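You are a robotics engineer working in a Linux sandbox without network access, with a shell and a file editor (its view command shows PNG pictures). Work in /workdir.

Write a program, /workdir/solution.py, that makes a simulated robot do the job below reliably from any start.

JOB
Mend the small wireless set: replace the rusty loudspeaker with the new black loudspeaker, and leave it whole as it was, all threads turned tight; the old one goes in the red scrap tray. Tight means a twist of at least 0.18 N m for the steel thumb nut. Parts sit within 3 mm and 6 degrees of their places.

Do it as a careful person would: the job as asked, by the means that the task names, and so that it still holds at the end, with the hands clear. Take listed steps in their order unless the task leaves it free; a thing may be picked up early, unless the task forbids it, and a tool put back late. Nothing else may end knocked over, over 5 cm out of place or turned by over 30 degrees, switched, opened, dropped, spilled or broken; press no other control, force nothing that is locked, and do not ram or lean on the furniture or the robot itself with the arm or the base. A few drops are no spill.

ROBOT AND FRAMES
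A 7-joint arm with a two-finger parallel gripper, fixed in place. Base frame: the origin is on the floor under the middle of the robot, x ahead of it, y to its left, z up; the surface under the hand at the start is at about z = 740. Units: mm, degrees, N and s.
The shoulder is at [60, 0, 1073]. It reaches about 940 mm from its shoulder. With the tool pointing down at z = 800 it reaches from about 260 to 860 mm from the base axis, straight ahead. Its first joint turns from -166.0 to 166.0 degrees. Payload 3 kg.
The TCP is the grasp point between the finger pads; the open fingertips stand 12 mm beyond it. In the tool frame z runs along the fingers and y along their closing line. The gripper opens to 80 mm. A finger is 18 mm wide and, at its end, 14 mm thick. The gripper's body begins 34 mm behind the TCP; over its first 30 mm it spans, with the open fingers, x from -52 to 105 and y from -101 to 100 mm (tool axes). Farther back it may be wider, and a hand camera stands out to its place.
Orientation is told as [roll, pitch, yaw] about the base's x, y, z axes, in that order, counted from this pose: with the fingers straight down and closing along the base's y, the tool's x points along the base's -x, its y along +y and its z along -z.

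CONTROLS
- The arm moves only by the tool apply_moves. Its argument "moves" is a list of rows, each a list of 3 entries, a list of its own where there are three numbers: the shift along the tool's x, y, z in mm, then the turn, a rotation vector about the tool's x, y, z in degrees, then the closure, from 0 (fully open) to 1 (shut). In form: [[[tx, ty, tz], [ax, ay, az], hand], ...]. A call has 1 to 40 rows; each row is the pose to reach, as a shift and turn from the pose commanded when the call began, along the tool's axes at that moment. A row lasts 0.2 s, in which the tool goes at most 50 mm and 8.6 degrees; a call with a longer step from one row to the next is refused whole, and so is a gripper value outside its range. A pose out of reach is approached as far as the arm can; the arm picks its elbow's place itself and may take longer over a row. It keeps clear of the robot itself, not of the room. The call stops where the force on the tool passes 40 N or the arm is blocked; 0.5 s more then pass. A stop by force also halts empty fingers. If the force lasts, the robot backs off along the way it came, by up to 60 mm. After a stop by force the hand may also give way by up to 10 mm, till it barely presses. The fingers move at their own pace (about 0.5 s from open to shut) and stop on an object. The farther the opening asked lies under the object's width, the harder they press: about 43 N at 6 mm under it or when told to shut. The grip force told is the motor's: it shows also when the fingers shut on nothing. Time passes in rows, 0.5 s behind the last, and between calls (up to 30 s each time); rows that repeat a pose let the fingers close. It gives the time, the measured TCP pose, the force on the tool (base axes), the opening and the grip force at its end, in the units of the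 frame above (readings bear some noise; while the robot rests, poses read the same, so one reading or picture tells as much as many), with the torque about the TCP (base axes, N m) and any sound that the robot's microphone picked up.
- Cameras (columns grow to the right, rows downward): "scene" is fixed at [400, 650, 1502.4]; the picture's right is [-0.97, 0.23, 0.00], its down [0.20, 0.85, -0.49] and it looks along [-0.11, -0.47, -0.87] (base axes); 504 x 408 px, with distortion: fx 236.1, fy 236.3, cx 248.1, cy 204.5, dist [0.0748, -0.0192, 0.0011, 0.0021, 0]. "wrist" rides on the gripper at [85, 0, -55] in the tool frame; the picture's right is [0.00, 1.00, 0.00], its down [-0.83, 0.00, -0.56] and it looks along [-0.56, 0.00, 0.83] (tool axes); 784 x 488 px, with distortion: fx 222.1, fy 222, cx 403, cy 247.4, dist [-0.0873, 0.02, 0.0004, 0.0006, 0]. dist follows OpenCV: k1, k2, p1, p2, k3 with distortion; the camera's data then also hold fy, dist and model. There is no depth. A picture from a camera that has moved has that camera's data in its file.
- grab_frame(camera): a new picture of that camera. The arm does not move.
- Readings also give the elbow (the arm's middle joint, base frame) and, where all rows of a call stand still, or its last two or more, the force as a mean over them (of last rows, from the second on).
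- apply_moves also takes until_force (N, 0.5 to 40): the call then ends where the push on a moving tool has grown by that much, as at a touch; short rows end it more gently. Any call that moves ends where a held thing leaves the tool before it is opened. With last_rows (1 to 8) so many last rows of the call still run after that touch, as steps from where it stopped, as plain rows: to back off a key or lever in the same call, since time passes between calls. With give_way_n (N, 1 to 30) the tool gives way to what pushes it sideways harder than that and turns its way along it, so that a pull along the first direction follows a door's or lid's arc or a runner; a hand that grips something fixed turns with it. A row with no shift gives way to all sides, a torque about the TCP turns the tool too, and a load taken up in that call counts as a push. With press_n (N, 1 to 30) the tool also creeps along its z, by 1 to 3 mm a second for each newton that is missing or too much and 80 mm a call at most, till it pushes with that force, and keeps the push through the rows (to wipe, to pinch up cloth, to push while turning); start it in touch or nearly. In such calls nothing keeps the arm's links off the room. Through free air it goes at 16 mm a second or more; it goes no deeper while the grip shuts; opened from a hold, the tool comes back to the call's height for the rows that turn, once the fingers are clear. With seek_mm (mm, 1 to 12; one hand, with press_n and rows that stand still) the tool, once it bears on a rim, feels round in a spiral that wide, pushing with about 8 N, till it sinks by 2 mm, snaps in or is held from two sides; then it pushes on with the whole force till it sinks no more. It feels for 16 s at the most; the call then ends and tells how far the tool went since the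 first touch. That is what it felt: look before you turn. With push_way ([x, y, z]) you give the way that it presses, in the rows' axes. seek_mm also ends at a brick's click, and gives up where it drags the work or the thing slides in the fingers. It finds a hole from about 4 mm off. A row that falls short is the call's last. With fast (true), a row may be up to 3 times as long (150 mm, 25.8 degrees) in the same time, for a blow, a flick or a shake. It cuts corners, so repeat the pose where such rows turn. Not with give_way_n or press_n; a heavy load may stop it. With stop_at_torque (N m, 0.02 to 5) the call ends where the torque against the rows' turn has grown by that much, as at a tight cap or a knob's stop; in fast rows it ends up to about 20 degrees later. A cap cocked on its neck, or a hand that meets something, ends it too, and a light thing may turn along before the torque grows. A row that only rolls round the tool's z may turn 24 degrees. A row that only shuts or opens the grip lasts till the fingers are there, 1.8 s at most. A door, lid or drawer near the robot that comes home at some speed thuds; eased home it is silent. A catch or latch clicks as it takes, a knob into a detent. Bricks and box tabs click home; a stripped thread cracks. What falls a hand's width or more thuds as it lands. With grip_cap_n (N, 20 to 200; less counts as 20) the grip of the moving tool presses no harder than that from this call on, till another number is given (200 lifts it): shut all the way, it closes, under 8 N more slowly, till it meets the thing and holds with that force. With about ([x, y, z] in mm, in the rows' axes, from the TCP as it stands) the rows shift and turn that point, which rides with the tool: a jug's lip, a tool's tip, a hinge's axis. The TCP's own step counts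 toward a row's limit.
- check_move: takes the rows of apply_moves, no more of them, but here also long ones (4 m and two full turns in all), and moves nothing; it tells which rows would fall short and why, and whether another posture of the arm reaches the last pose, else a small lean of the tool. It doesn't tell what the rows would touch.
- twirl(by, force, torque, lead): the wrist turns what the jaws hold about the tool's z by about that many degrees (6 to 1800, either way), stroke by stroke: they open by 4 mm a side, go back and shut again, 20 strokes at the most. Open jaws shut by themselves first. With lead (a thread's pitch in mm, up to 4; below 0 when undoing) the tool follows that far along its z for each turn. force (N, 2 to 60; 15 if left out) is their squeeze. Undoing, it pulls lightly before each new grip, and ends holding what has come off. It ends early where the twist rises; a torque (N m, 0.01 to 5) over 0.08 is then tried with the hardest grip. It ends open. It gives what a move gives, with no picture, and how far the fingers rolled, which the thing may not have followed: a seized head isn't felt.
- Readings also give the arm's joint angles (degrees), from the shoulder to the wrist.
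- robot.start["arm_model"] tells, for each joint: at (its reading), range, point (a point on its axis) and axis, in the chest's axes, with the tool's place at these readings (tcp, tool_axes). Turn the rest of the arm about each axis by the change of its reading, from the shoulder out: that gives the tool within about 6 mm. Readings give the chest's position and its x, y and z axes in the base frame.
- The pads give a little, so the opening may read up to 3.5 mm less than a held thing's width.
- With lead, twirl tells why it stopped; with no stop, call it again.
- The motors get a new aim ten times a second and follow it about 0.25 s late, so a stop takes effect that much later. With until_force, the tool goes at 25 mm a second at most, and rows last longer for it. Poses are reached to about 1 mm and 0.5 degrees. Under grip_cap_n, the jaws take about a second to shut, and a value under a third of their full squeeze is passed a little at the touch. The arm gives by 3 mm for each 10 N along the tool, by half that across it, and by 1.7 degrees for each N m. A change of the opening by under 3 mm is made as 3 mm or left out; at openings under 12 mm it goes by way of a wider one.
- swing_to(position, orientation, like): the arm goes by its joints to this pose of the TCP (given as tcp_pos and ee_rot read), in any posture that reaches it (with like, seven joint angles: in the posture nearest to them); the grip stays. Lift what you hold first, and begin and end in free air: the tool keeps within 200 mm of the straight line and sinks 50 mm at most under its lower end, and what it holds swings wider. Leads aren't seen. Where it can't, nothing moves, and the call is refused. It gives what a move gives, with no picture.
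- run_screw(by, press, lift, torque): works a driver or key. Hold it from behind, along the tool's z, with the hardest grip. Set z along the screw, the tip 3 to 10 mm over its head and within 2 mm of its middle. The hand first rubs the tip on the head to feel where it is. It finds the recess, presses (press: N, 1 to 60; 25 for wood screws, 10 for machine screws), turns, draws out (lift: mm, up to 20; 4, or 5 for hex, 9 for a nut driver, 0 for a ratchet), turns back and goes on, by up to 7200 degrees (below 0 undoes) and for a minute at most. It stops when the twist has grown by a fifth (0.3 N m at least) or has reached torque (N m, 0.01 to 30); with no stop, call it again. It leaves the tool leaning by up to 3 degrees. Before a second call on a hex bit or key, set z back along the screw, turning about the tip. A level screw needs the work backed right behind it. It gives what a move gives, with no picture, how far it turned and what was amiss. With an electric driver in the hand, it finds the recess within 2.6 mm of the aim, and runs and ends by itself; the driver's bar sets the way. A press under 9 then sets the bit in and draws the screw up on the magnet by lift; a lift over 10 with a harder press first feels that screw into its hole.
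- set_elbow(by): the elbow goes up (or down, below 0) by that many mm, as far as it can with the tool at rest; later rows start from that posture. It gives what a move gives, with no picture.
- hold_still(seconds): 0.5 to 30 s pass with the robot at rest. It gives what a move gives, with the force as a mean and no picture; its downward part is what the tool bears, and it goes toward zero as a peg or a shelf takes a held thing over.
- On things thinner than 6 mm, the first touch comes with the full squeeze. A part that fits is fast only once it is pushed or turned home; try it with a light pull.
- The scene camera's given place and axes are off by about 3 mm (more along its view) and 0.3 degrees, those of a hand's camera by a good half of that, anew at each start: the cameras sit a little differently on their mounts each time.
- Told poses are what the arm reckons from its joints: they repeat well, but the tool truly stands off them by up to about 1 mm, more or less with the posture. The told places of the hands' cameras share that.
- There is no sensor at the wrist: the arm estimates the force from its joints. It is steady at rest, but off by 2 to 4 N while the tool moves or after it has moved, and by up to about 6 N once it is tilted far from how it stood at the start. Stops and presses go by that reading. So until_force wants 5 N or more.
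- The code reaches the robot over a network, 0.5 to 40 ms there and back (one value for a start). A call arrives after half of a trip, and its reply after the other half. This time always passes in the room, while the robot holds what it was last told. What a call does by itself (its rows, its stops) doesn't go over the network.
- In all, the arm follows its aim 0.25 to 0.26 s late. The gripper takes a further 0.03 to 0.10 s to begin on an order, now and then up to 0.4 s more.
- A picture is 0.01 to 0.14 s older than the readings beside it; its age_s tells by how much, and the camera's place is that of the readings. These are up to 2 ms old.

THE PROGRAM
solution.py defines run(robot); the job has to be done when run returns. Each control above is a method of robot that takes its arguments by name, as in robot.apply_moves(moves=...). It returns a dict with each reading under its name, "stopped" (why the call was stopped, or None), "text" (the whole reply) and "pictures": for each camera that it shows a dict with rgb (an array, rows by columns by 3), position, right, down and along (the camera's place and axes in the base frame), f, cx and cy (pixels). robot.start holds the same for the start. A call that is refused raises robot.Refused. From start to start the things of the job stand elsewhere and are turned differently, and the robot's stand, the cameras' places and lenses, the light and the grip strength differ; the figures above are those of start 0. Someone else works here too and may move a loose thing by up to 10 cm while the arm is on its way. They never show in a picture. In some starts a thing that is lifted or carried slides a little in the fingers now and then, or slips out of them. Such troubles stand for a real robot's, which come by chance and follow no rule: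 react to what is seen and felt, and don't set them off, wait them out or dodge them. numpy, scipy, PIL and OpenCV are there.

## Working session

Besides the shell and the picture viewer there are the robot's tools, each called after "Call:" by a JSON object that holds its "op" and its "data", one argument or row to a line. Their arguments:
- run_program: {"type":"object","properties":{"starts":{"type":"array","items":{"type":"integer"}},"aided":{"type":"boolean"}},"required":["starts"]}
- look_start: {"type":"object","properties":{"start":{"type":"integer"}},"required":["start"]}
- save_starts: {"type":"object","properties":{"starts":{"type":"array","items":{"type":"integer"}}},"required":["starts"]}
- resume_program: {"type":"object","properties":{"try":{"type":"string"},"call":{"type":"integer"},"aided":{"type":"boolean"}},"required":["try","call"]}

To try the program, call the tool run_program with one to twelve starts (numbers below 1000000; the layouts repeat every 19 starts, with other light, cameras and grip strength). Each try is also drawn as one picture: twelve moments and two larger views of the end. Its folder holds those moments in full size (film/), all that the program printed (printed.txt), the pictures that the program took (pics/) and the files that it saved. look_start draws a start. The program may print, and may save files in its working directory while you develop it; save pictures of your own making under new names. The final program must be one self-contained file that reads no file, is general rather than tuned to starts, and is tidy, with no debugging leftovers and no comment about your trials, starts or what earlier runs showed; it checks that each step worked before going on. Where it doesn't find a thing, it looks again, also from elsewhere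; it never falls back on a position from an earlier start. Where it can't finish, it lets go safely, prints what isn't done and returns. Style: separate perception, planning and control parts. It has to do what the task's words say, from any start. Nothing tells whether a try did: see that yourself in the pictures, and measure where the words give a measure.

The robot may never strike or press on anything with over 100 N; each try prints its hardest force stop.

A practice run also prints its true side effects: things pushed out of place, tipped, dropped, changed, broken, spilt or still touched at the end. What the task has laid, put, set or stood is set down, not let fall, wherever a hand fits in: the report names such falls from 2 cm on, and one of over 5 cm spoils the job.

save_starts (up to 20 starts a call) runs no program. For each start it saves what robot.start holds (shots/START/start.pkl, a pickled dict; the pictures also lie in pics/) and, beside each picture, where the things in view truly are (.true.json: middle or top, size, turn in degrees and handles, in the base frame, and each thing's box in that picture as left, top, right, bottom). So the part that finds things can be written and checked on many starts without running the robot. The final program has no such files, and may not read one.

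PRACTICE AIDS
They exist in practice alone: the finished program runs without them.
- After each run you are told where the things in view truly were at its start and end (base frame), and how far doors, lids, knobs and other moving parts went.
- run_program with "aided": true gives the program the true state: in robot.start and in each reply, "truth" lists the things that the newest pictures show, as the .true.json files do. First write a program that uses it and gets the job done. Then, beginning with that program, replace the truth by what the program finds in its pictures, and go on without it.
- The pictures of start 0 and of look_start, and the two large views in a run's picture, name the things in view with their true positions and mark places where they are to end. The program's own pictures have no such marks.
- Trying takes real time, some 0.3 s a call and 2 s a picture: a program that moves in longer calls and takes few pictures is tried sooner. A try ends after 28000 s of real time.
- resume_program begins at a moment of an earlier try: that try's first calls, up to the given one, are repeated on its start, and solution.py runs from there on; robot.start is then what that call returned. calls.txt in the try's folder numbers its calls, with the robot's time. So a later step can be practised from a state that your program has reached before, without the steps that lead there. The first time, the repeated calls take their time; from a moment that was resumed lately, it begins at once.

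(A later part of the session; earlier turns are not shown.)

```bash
        else: T=[t for t in s.truth if TRUE[part.kind] in t['name'] and 'centre' in t and 'goal' not in t['name']]
        if not T: return ''
        t=min(T,key=lambda t:np.linalg.norm(c-t['centre'])); tc=np.array(t['centre'])
        if part.kind=='cabinet': tc=tc+7*direction(t['yaw']+90)
        return f"err{np.round(c-tc,1)} dyaw{wrap(yaw_of(pose)-t['yaw'],part.shape.symmetry or 360) if part.shape.symmetry or part.kind=='speaker' else 0:.1f} tilt{tilt_of(pose):.1f}/{t['tilt']}"
def run(robot):
    tap=Tap(robot); job=Job(tap); tap.job=job; R=[]
    def hook(cls,name,after=None,before=None):
        f=getattr(cls,name)
        def g(self,*a,**k):
            if before: before(self,*a)
            r=f(self,*a,**k)
            if after: after(r,self,*a)
            return r
        setattr(cls,name,g)
    hook(Finder,'refine',lambda r,*a:R.append(r.rating))
    def top():
        v=f"{max(R):.2f}/{len(R)}" if R else ''; R.clear(); return v
    hook(Job,'spot',lambda r,j,p,*a:tap.say(' spot',p.name,r,top(),p.pose[:3,3],tap.err(p,p.pose)),lambda *a:R.clear())
    hook(Job,'spot_cabinet',lambda r,j,*a:tap.say('  cab',r,top(),j.scene.cabinet.pose[:2,3],round(yaw_of(j.scene.cabinet.pose),2),tap.err(j.scene.cabinet,j.scene.cabinet.pose)),lambda *a:R.clear())
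    hook(Job,'refine_cabinet',lambda r,j,*a:tap.say('  cab+',top(),j.scene.cabinet.pose[:2,3],round(yaw_of(j.scene.cabinet.pose),2)),lambda *a:R.clear())
    hook(Job,'measure_held',lambda r,j,v:tap.say(' held',j.held.name,round(r,2),len(R),j.held.in_hand[:3,3],'w',j.arm.width,tap.err(j.held,v.tool@j.held.in_hand)),lambda *a:R.clear())
    hook(Job,'nut_rise',lambda r,j,n,near:tap.say(' rise',r and round(r,2),'expected',round(near,2),top()),lambda *a:R.clear())
    hook(Job,'sits_right',lambda r,j,p:tap.say(' sits',p.name,r,top(),tap.err(p,p.pose)),lambda *a:R.clear())
    hook(Job,'scan',lambda r,j,v,sh,*a:tap.say(' scan',sh.name,top(),len(v),r[:3,3],round(yaw_of(r),1)),lambda *a:R.clear())
    hook(WristCamera,'calibrate',lambda r,c,*a:tap.say(' calib',round(r.rating,2),twist_of(inverse(c.told_mount)@c.mount),r.pose[:3,3]))
    hook(Arm,'settle',lambda r,a,t,*x:tap.say(' settle',a.pose[:3,3]-t[:3,3]))
    hook(Arm,'shut',lambda r,a,*x:r or tap.say(' shut MISSED',a.width))
    hook(Arm,'tighten',lambda r,a,*x:tap.say(' tighten',r,a.reading['stopped'],a.reading.get('fingers rolled')))
    hook(Scene,'set_bench',lambda r,s,b:cv2.imwrite('bench.png',(np.dstack([b.mat,b.bare,b.cluttered])*200).astype(np.uint8)[::-1]))
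    for n in('remove','fit','take','park','scrap','stand_up','recover'):
        if hasattr(Job,n): hook(Job,n,None,lambda j,*a,n=n:tap.say(n.upper(),a[0].name if a and hasattr(a[0],'name') else ''))
    hook(Job,'set_down',lambda r,j,p:tap.say(' set_down',r,p[:3,3]))
    t0=time.process_time()
    try: main(job) if 'main' in globals() else job.run()
    except Exception: tap.say('EXCEPTION'); print(traceback.format_exc()[-1500:])
    tap.say('END cpu',round(time.process_time()-t0))
    pickle.dump(dict(start={k:v for k,v in robot.start.items() if k!='pictures'},told=job.camera.told_mount,mount=job.camera.mount,pics=tap.pics),open('meta.pkl','wb'))
E
cat > build.sh <<'E'
#!/bin/bash
cd /workdir; if [ "$1" = final ]; then cat src/[a-f]_*.py > solution.py; else cat src/[a-f]_*.py src/z_dev.py > solution.py; fi; python3 -m py_compile solution.py && wc -l solution.py
E
chmod +x build.sh; ./build.sh
cat > t1.py <<'E'
from dev import *
for s in range(19):
    st=pickle.load(open(f'shots/{s}/start.pkl','rb')); K=Kinematics(st); sc=Scene(K)
    T=json.load(open(f'shots/{s}/pics/000_scene.true.json'))['things']+json.load(open(f'shots/{s}/pics/000_wrist.true.json'))['things']
    g=lambda n:[t for t in T if t['name']==n][0]
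    c=g('midget radio cabinet'); sc.cabinet=sc.add('cab',CABINET,frame(np.r_[c['centre'][:2],740]+7*direction(c['yaw']+90),c['yaw']))
    out=[]; t0=time.time()
    for sh,al in((NUT,72),(NUT,-72),(COVER,0),(SHELF,0),(CLAMP,72),(CLAMP,-72),(OLD_SPEAKER,0)):
        p=sc.add_seated(sh.name,sh,al)
        try:
            tool=sc.grip_for_removal(p,None); q=K.posture(tool); out.append(f'{sh.name[:3]} J7={q[6]:.0f} J5={q[4]:.0f} c={sc.clearance(tool,p.grip.opening,p):.1f}')
        except Trouble as e: out.append(sh.name+' FAIL')
        if sh is CLAMP:
            p.in_hand=inverse(clamp_grip(p.pose,0)[0])@p.pose; sp=sc.add_seated('s',OLD_SPEAKER)
            try: out.append(str(np.round(sc.fitting_turn(p,None))))
            except Trouble: out.append('NOFIT')
            sc.parts.pop()
        sc.parts.pop()
    print(s,round(time.time()-t0,1),' | '.join(out))
E
python3 t1.py
```

```text
1792 solution.py
0 2.3 nut J7=95 J5=-0 c=18.1 | nut J7=95 J5=-0 c=13.8 | cov J7=32 J5=0 c=29.7 | she J7=-58 J5=0 c=17.0 | cla J7=-0 J5=-16 c=2.9 | [-10.  16.] | cla J7=44 J5=37 c=2.9 | [80. 16.] | spe J7=59 J5=3 c=6.9
1 2.4 nut J7=95 J5=0 c=19.0 | nut J7=95 J5=0 c=13.9 | cov J7=27 J5=-0 c=29.7 | she J7=-63 J5=-0 c=17.0 | cla J7=0 J5=-19 c=2.9 | [ 0. 16.] | cla J7=32 J5=42 c=2.9 | [90. 16.] | spe J7=54 J5=3 c=6.9
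2 2.4 nut J7=95 J5=0 c=19.0 | nut J7=95 J5=0 c=19.0 | cov J7=13 J5=-0 c=29.7 | she J7=-77 J5=-0 c=17.0 | cla J7=-11 J5=-24 c=2.9 | [20. 16.] | cla J7=28 J5=34 c=2.9 | [ 5. 16.] | spe J7=42 J5=2 c=6.9
3 2.4 nut J7=95 J5=-0 c=19.0 | nut J7=95 J5=-0 c=19.0 | cov J7=-1 J5=-0 c=29.7 | she J7=-91 J5=0 c=17.0 | cla J7=-23 J5=-28 c=2.9 | [120.  16.] | cla J7=22 J5=27 c=2.9 | [125.  16.] | spe J7=28 J5=1 c=6.9
4 2.4 nut J7=95 J5=-0 c=8.7 | nut J7=95 J5=-0 c=11.2 | cov J7=-41 J5=0 c=29.7 | she J7=49 J5=-0 c=17.0 | cla J7=-47 J5=-42 c=2.9 | [65. 16.] | cla J7=-8 J5=12 c=2.9 | [55. 16.] | spe J7=-10 J5=-1 c=6.9
5 2.5 nut J7=95 J5=-0 c=19.0 | nut J7=95 J5=-0 c=19.0 | cov J7=-3 J5=-0 c=29.7 | she J7=-93 J5=0 c=17.0 | cla J7=-115 J5=-41 c=2.9 | [130.  16.] | cla J7=28 J5=26 c=2.3 | [115.  16.] | spe J7=26 J5=1 c=6.9
6 2.5 nut J7=95 J5=0 c=19.0 | nut J7=95 J5=0 c=19.0 | cov J7=-5 J5=-0 c=29.7 | she J7=-95 J5=-0 c=17.0 | cla J7=-117 J5=-42 c=2.9 | [120.  16.] | clamp FAIL | [115.  16.] | spe J7=24 J5=1 c=6.9
7 2.5 nut J7=95 J5=-0 c=19.0 | nut J7=95 J5=-0 c=19.0 | cov J7=-6 J5=-0 c=29.7 | she J7=-96 J5=0 c=17.0 | cla J7=-122 J5=-38 c=2.9 | [110.  16.] | clamp FAIL | [115.  16.] | spe J7=24 J5=1 c=6.9
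8 2.5 nut J7=95 J5=0 c=14.1 | nut J7=95 J5=0 c=19.0 | cov J7=-16 J5=-0 c=29.7 | she J7=-106 J5=-0 c=17.0 | cla J7=-21 J5=-42 c=2.9 | [45. 16.] | cla J7=3 J5=26 c=2.9 | [30. 16.] | spe J7=13 J5=1 c=6.9
9 2.5 nut J7=95 J5=-0 c=13.5 | nut J7=95 J5=-0 c=18.1 | cov J7=-22 J5=0 c=29.7 | she J7=-112 J5=0 c=17.0 | cla J7=-41 J5=-32 c=2.9 | [125.  16.] | cla J7=9 J5=19 c=2.9 | [130.  16.] | spe J7=8 J5=0 c=6.9
10 2.5 nut J7=95 J5=-0 c=14.8 | nut J7=95 J5=-0 c=11.4 | cov J7=41 J5=-0 c=29.7 | she J7=-49 J5=-0 c=17.0 | cla J7=9 J5=-13 c=2.9 | [-15.  16.] | cla J7=42 J5=46 c=2.9 | [165.  16.] | spe J7=10 J5=1 c=6.9
11 2.5 nut J7=95 J5=-0 c=5.1 | nut J7=95 J5=-0 c=5.3 | cov J7=-73 J5=0 c=29.7 | she J7=17 J5=-0 c=17.0 | cla J7=-72 J5=-45 c=2.9 | [90. 16.] | cla J7=-31 J5=-2 c=2.9 | [ 5. 16.] | spe J7=-41 J5=-2 c=6.9
12 2.5 nut J7=95 J5=-0 c=10.7 | nut J7=95 J5=-0 c=17.9 | cov J7=-23 J5=0 c=29.7 | she J7=-113 J5=0 c=17.0 | cla J7=-23 J5=-47 c=2.9 | [50. 16.] | cla J7=-1 J5=23 c=2.9 | [40. 16.] | spe J7=6 J5=0 c=6.9
13 2.5 nut J7=95 J5=0 c=5.8 | nut J7=95 J5=0 c=4.9 | cov J7=-66 J5=-0 c=29.7 | she J7=24 J5=-0 c=17.0 | cla J7=-73 J5=-39 c=2.9 | [140.  16.] | cla J7=-26 J5=1 c=2.9 | [95. 16.] | spe J7=-35 J5=-2 c=6.9
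14 2.5 nut J7=95 J5=0 c=11.3 | nut J7=95 J5=0 c=13.8 | cov J7=-28 J5=-0 c=29.7 | she J7=61 J5=0 c=17.0 | cla J7=-37 J5=-40 c=2.9 | [20. 16.] | cla J7=0 J5=18 c=2.9 | [ 5. 16.] | spe J7=1 J5=0 c=6.9
15 2.4 nut J7=95 J5=-0 c=17.9 | nut J7=95 J5=-0 c=19.0 | cov J7=-9 J5=-0 c=29.7 | she J7=-99 J5=0 c=17.0 | cla J7=-20 J5=-36 c=2.9 | [130.  16.] | cla J7=10 J5=28 c=2.9 | [135.  16.] | spe J7=20 J5=1 c=6.9
16 2.4 nut J7=95 J5=0 c=19.0 | nut J7=95 J5=0 c=19.0 | cov J7=16 J5=-0 c=29.7 | she J7=-74 J5=-0 c=17.0 | cla J7=-9 J5=-23 c=2.9 | [20. 16.] | cla J7=30 J5=35 c=2.9 | [10. 16.] | spe J7=44 J5=2 c=6.9
17 2.5 nut J7=95 J5=0 c=4.8 | nut J7=95 J5=0 c=6.6 | cov J7=-60 J5=0 c=29.7 | she J7=30 J5=0 c=17.0 | cla J7=-52 J5=-53 c=2.9 | [ 5. 16.] | cla J7=-22 J5=4 c=2.9 | [-175.   16.] | spe J7=-28 J5=-2 c=6.9
18 2.8 nut J7=95 J5=-0 c=6.1 | nut J7=95 J5=-0 c=6.0 | cov J7=-56 J5=0 c=29.7 | she J7=34 J5=-0 c=17.0 | cla J7=-62 J5=-41 c=2.9 | [170.  16.] | cla J7=-19 J5=5 c=2.9 | [170.  16.] | spe J7=-25 J5=-1 c=6.9
```

```bash
cd /workdir; ls; wc -l src/*; cat build.sh; cat src/a_geometry.py src/b_shapes.py
```

```text
__pycache__
build.sh
dev.py
fit.py
geo.py
lib0.py
mont.py
old
pics
runs
shots
solution.py
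src
start0
t1.py
t4.py
v
  151 src/a_geometry.py
  246 src/b_shapes.py
  404 src/c_vision.py
  281 src/d_planning.py
  165 src/e_control.py
  483 src/f_job.py
   62 src/z_dev.py
 1792 total
#!/bin/bash
cd /workdir; if [ "$1" = final ]; then cat src/[a-f]_*.py > solution.py; else cat src/[a-f]_*.py src/z_dev.py > solution.py; fi; python3 -m py_compile solution.py && wc -l solution.py
"""Replace the loudspeaker of the small wireless set.

The set is taken apart (two thumb nuts, back cover, shelf, two clamps), the
parts are parked on free table, the loudspeakers are swapped and everything is
put back in reverse order.  Units are mm, degrees and N; poses are 4 x 4
matrices in the base frame.

Sections: geometry, shapes, perception, planning, control, the job.
"""
from functools import cached_property, lru_cache

import cv2
import numpy as np
from scipy.spatial import ConvexHull
from scipy.spatial.transform import Rotation


# =============================================================================
# Geometry
# =============================================================================

UP = np.array([0.0, 0.0, 1.0])
FINGERS_DOWN = np.diag([-1.0, 1.0, -1.0, 1.0])


def frame(position=(0, 0, 0), yaw=0.0, pitch=0.0, roll=0.0):
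    pose = np.eye(4)
    pose[:3, :3] = Rotation.from_euler("xyz", [roll, pitch, yaw], degrees=True).as_matrix()
    pose[:3, 3] = position
    return pose


def tool_frame(position, yaw, pitch=0.0, roll=0.0):
    return frame(position, yaw, pitch, roll) @ FINGERS_DOWN


def inverse(pose):
    result = np.eye(4)
    result[:3, :3] = pose[:3, :3].T
    result[:3, 3] = -pose[:3, :3].T @ pose[:3, 3]
    return result


def carry(pose, points):
    """Points given in the frame `pose`, expressed in its parent frame."""
    return np.asarray(points, float) @ pose[:3, :3].T + pose[:3, 3]


def shifted(pose, offset):
    result = pose.copy()
    result[:3, 3] += offset
    return result


def raised(pose, height):
    return shifted(pose, UP * height)


def motion(twist):
    """The pose reached by a shift and a rotation vector."""
    pose = np.eye(4)
    pose[:3, :3] = Rotation.from_rotvec(twist[3:], degrees=True).as_matrix()
    pose[:3, 3] = twist[:3]
    return pose


def moved(pose, twist, pivot):
    """The pose after a motion told in the frame `pivot`."""
    return pivot @ motion(twist) @ inverse(pivot) @ pose


def turned(pose, angle):
    """The pose turned about the vertical through its origin."""
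    return moved(pose, (0, 0, 0, 0, 0, angle), frame(pose[:3, 3]))


def twist_of(pose):
    return np.r_[pose[:3, 3], Rotation.from_matrix(pose[:3, :3]).as_rotvec(degrees=True)]


def wrap(angle, period=360.0):
    return (angle + period / 2) % period - period / 2


def heading(vector):
    return float(np.degrees(np.arctan2(vector[1], vector[0])))


def direction(angle):
    return np.array([np.cos(np.radians(angle)), np.sin(np.radians(angle)), 0.0])


def yaw_of(pose):
    return heading(pose[:3, 0])


def tool_angles(pose):
    """Yaw, pitch and roll of a tool pose."""
    return Rotation.from_matrix((pose @ FINGERS_DOWN)[:3, :3]).as_euler("xyz", degrees=True)[::-1]


def tilt_of(pose):
    return float(np.degrees(np.arccos(np.clip(pose[2, 2], -1, 1))))


def gap(first, second):
    """Horizontal distance between two poses."""
    return float(np.linalg.norm(first[:2, 3] - second[:2, 3]))


def ramp(value, zero, one):
    return np.clip((value - zero) / (one - zero), 0, 1)


def unit(vectors):
    return vectors / np.maximum(np.linalg.norm(vectors, axis=-1, keepdims=True), 1e-9)


class Solid:
    """A convex body."""

    def __init__(self, points):
        points = np.asarray(points, float)
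        hull = ConvexHull(points)
        self.corners = points[hull.vertices]
        self.planes = np.unique(hull.equations.round(4), axis=0)

    @classmethod
    def box(cls, xs, ys, zs):
        return cls([(x, y, z) for x in xs for y in ys for z in zs])

    @classmethod
    def round(cls, *levels, at=(0, 0)):
        """A body of revolution through the (radius, z) pairs."""
        return cls([radius * direction(angle) + (*at, z)
                    for radius, z in levels for angle in range(0, 360, 18)])

    def distance(self, points):
        """A lower bound of the distance to each point, negative inside."""
        return (points @ self.planes[:, :3].T + self.planes[:, 3]).max(axis=-1)

    def hides(self, eye, points, grow):
        """Whether the body, grown by `grow`, stands between the eye and each point."""
        near = self.planes[:, :3] @ eye + self.planes[:, 3] - grow
        far = points @ self.planes[:, :3].T + self.planes[:, 3] - grow
        cut = near / np.where(near == far, 1e-9, near - far)
        enter = np.where((near > 0) & (far <= 0), cut, 0).max(axis=1)
        leave = np.where((near <= 0) & (far > 0), cut, 1).min(axis=1)
        return (enter < leave) & ~((near > 0) & (far > 0)).any(axis=1)


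# =============================================================================
# Shapes: the parts of the set and the hand
# =============================================================================

TABLE = 740.0                # height of the bench top
STUD_U = 72.0                # the two studs stand at +-STUD_U along the cabinet
STUD_TOP = 116.0             # heights over the table ...
RIM_TOP = 101.0
SEATS = {"speaker": 10.0, "clamp": 14.0, "shelf": 62.0, "cover": 96.0, "nut": 100.0}


class Shape:
    """A thing's solids, the edges that show in a picture and spots of known colour.

    The origin is in the middle of its foot.  `inside` tells whether the inside of
    an outline is brighter (+1) or darker (-1) than the outside; 0 is unknown.
    """

    def __init__(self, name, symmetry=360.0, tilts=(0,)):
        self.name = name
        self.tilts = tilts              # the attitudes in which it can come to rest
        self.symmetry = symmetry        # turn after which it looks the same; 0 if round
        self.solids = []
        self.edges = np.empty((0, 10))  # point, tangent, way to the brighter side, spacing
        self.flanks = []                # side outlines of round bodies: foot, top, radius
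        self.spots = []                 # colour name, point

    def line(self, start, end, inside=0, spacing=4.0):
        start, end = np.array(start, float), np.array(end, float)
        length = np.linalg.norm(end - start)
        count = max(1, round(length / spacing))
        tangent = (end - start) / length
        rows = [np.r_[start + (end - start) * (k + 0.5) / count, tangent,
                      inside * np.cross(UP, tangent), length / count] for k in range(count)]
        self.edges = np.vstack([self.edges, rows])

    def ring(self, radius, z, at=(0, 0), inside=0, arc=(0, 360)):
        sweep = arc[1] - arc[0]
        count = max(2, round(np.clip(radius * 2.5, 20, 80) * sweep / 360))
        angles = arc[0] + sweep * (np.arange(count) + 0.5) / count
        rows = [np.r_[radius * direction(a) + (*at, z), direction(a + 90), -inside * direction(a),
                      radius * np.radians(sweep) / count] for a in angles]
        self.edges = np.vstack([self.edges, rows])

    def rectangle(self, half_x, half_y, z, at=(0, 0), inside=0, margin=1.5, spacing=4.0):
        """The four sides, ending `margin` short of the corners."""
        corners = np.array([(half_x, -half_y, z), (half_x, half_y, z),
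                            (-half_x, half_y, z), (-half_x, -half_y, z)]) + (*at, 0)
        for start, end in zip(corners, np.roll(corners, -1, axis=0)):
            inset = unit(end - start) * margin
            self.line(start + inset, end - inset, inside, spacing)

    def cylinder(self, radius, foot, top, at=(0, 0), flanks=True):
        self.solids.append(Solid.round((radius, foot), (radius, top), at=at))
        if flanks:
            self.flanks.append((np.array([*at, foot]), np.array([*at, top]), radius))

    def paint(self, colour, points):
        self.spots += [(colour, np.array(point, float)) for point in points]

    def outline(self, eye):
        """The edge rows that the thing itself does not hide from the eye."""
        rows = [self.edges]
        for foot, top, radius in self.flanks:
            length = np.linalg.norm(top - foot)
            axis = (top - foot) / length
            toward = (eye - foot) - axis * ((eye - foot) @ axis)
            share = radius / np.linalg.norm(toward)
            if share < 0.8:
                toward = unit(toward)
                count = max(2, round(length / 2.5))
                for side in (-1, 1):
                    out = share * toward + side * np.sqrt(1 - share ** 2) * np.cross(axis, toward)
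                    rows.append([np.r_[foot + axis * along + radius * out, axis, 0, 0, 0, length / count]
                                 for along in np.linspace(1, length - 1, count)])
        rows = np.vstack(rows)
        return rows[~self.hides(eye, rows[:, :3], -0.3)]

    def hides(self, eye, points, grow):
        hidden = np.zeros(len(points), bool)
        for solid in self.solids:
            hidden |= solid.hides(eye, points, grow)
        return hidden

    def distance(self, points):
        return np.min([solid.distance(points) for solid in self.solids], axis=0)

    @cached_property
    def corners(self):
        return np.vstack([solid.corners for solid in self.solids])

    @cached_property
    def cloud(self):
        """Points that fill the solids, for collision tests."""
        points = [self.corners]
        for solid in self.solids:
            axes = [np.linspace(low, high, max(3, int((high - low) / 8) + 2))
                    for low, high in zip(solid.corners.min(axis=0), solid.corners.max(axis=0))]
            lattice = np.stack(np.meshgrid(*axes), axis=-1).reshape(-1, 3)
            points.append(lattice[np.abs(solid.distance(lattice) + 4) < 4.1])
        return np.vstack(points)

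    @cached_property
    def extent(self):
        return float(np.linalg.norm(self.corners, axis=1).max())

    def resting(self, tilt):
        """The pose in which it lies on a level surface at height 0, tipped by `tilt`."""
        pose = frame(pitch=tilt)
        return raised(pose, -carry(pose, self.corners)[:, 2].min())


def around(radius, z, count=8):
    return [radius * direction(360 * k / count) + UP * z for k in range(count)]


def grid(xs, ys, z):
    return [(x, y, z) for x in xs for y in ys]


def cabinet_shape(D={}):
    shape = Shape("cabinet", symmetry=180)
    outer_u, outer_v, corner = D.get('ou',124.5), D.get('ov',89.5), D.get('cr',20.0)
    inner_u, inner_v = D.get('iu',115.0), D.get('iv',80.0)
    top = D.get('top',RIM_TOP)
    shape.rectangle(outer_u, outer_v, top, margin=corner, spacing=5)
    shape.rectangle(inner_u, inner_v, top, margin=4, spacing=5)
    for side in (-1, 1):
        shape.solids += [Solid.box((side * inner_u, side * outer_u), (-inner_v, inner_v), (0, top)),
                         Solid.box((-inner_u, inner_u), (side * inner_v, side * outer_v), (0, top))]
        shape.cylinder(3.0, 10, STUD_TOP, at=(side * STUD_U, 0), flanks=False)
    for angle in (0, 90, 180, 270):
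        sign = np.sign(direction(angle + 45)[:2])
        shape.ring(corner, top, at=sign * (outer_u - corner, outer_v - corner), arc=(angle, angle + 90))
        shape.solids.append(Solid.box(sign[0] * np.array([104, 115]), sign[1] * np.array([69, 80]), (10, 96)))
    return shape


def cover_shape(D={}):
    shape = Shape("cover", symmetry=180)
    shape.solids.append(Solid.box((-113.5, 113.5), (-78.5, 78.5), (0, 4)))
    shape.cylinder(11.0, 4, 23, flanks=False)
    for u in np.arange(-6, 7) * D.get('pitch',15.0):
        for v in (-D.get('v',48), D.get('v',48)):
            shape.rectangle(D.get('w',2.5), D.get('l',18), 4, at=(u, v), inside=-1, margin=1.5, spacing=8)
    return shape


def nut_shape(D={}):
    shape = Shape("nut", symmetry=0, tilts=(0, 48, 90, 180))
    shape.cylinder(D.get('r',13.0), D.get('z0',6), D.get('z1',15))
    shape.cylinder(D.get('c',7.5), 0, 6, flanks=False)
    shape.ring(D.get('r',13.0), D.get('z1',15))
    shape.ring(D.get('r',13.0), D.get('z0',6))
    shape.ring(D.get('c',7.5), 0)
    for z in (0, 15):
        shape.ring(D.get('h',3.2), z)
    shape.paint("grey", around(8, 15) + around(5.5, 0))
    return shape


def clamp_shape(D={}):
    shape = Shape("clamp", symmetry=0, tilts=(0, 104))
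    t=D.get('t',4.0)
    shape.cylinder(D.get('R',19.0), 0, t, flanks=False)
    shape.cylinder(D.get('r',8.0), t, 48)
    shape.ring(D.get('R',19.0), t)
    shape.ring(D.get('R',19.0), 0)
    shape.ring(D.get('r',8.0), 48)
    for z in (0, 48):
        shape.ring(D.get('h',3.5), z, inside=0)
    shape.paint("grey", around(14, 4) + around(14, 0) + around(6, 48, 4) + around(8, 20, 6) + around(8, 36, 6))
    return shape


def shelf_shape(D={}):
    shape = Shape("shelf")
    shape.solids += [Solid.box((-92, 92), (-64, 64), (0, 4)),
                     Solid.box((-28, 28), (-5, 5), (4, 30)),
                     Solid.box((-40, 40), (-63, -23), (4, 24)),
                     Solid.box((-33, 33), (24, 61), (4, 22))]
    shape.rectangle(D.get('hu',92), D.get('hv',64), 4)
    for side in (-1, 1):
        at = (side * D.get('su',STUD_U), 0)
        shape.cylinder(D.get('r',9.0), 4, 34, at=at)
        shape.ring(D.get('r',9.0), D.get('z',34), at=at)
        shape.ring(D.get('r',9.0), 4, at=at, inside=-1)
        shape.ring(D.get('h',3.5), D.get('z',34), at=at, inside=-1)
    shape.paint("blue", grid((-28, -14, 0, 14, 28), (-52, -34), 24))
    shape.paint("red", grid((-22, -11, 0, 11, 22), (34, 51), 22))
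    return shape


def speaker_shape(name, colour, D={}):
    shape = Shape(name, symmetry=0)
    shape.cylinder(60.0, 0, 4, flanks=False)
    shape.solids.append(Solid.round((50, 4), (22, 30)))
    shape.cylinder(26.0, 30, 48, flanks=False)
    shape.ring(D.get('R',60.0), D.get('t',4))
    shape.ring(D.get('r',26.0), 48)
    shape.ring(D.get('l',18.0), 48, inside=1)
    shape.paint(colour, around(56, 4, 12) + around(22, 48))
    return shape


def tray_shape(D={}):
    shape = Shape("tray", symmetry=90)
    for side in (-1, 1):
        shape.solids += [Solid.box((side * 76, side * 80), (-76, 76), (0, 28)),
                         Solid.box((-76, 76), (side * 76, side * 80), (0, 28))]
    shape.rectangle(D.get('h',80), D.get('h',80), 28, margin=14)
    shape.rectangle(D.get('h',80), D.get('h',80), 0, margin=14)
    shape.paint("red", grid((-66, -33, 0, 33, 66), (-66, 66), 4) + grid((-66, 66), (-33, 0, 33), 4))
    return shape


@lru_cache(maxsize=None)
def hand_shape(width):
    """The hand in the tool frame, with the fingers `width` apart."""
    shape = Shape("hand")
    fingertip = ((9, 0, 14.5, 12), (9, 0, 14.5, -6))
    finger = ((9, 3, 15, -6), (12, 10, 26.5, -24), (12, 0, 26.5, -34))
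    palm = ((16, 95, -33.6), (18.3, 99, -37), (19.5, 103, -44), (31.6, 103, -100))
    for side in (-1, 1):
        for levels in (fingertip, finger):
            shape.solids.append(Solid([(x, side * (width / 2 + y), z) for half, inner, outer, z in levels
                                       for x in (-half, half) for y in (inner, outer)]))
    shape.solids += [Solid([(i * x, j * y, z) for x, y, z in palm for i in (-1, 1) for j in (-1, 1)]),
                     Solid.box((-52, -20), (-17, 17), (-83, -44))]
    return shape


def camera_shape():
    """The hand camera and the wrist in the tool frame; neither shows in the camera's pictures."""
    shape = Shape("camera")
    shape.solids += [Solid([(x, y, z) for x, z in ((90, -47), (70, -60), (107, -70), (89, -82)) for y in (-17, 17)]),
                     Solid([(x, y, z) for x, z in ((20, -92), (20, -106), (80, -62), (80, -76)) for y in (-7, 7)]),
                     Solid.round((48, -100), (48, -200))]
    return shape


CABINET, COVER, NUT, CLAMP, SHELF = cabinet_shape(), cover_shape(), nut_shape(), clamp_shape(), shelf_shape()
OLD_SPEAKER, NEW_SPEAKER = speaker_shape("speaker", "rust"), speaker_shape("speaker", "grey")
TRAY, CAMERA = tray_shape(), camera_shape()
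```

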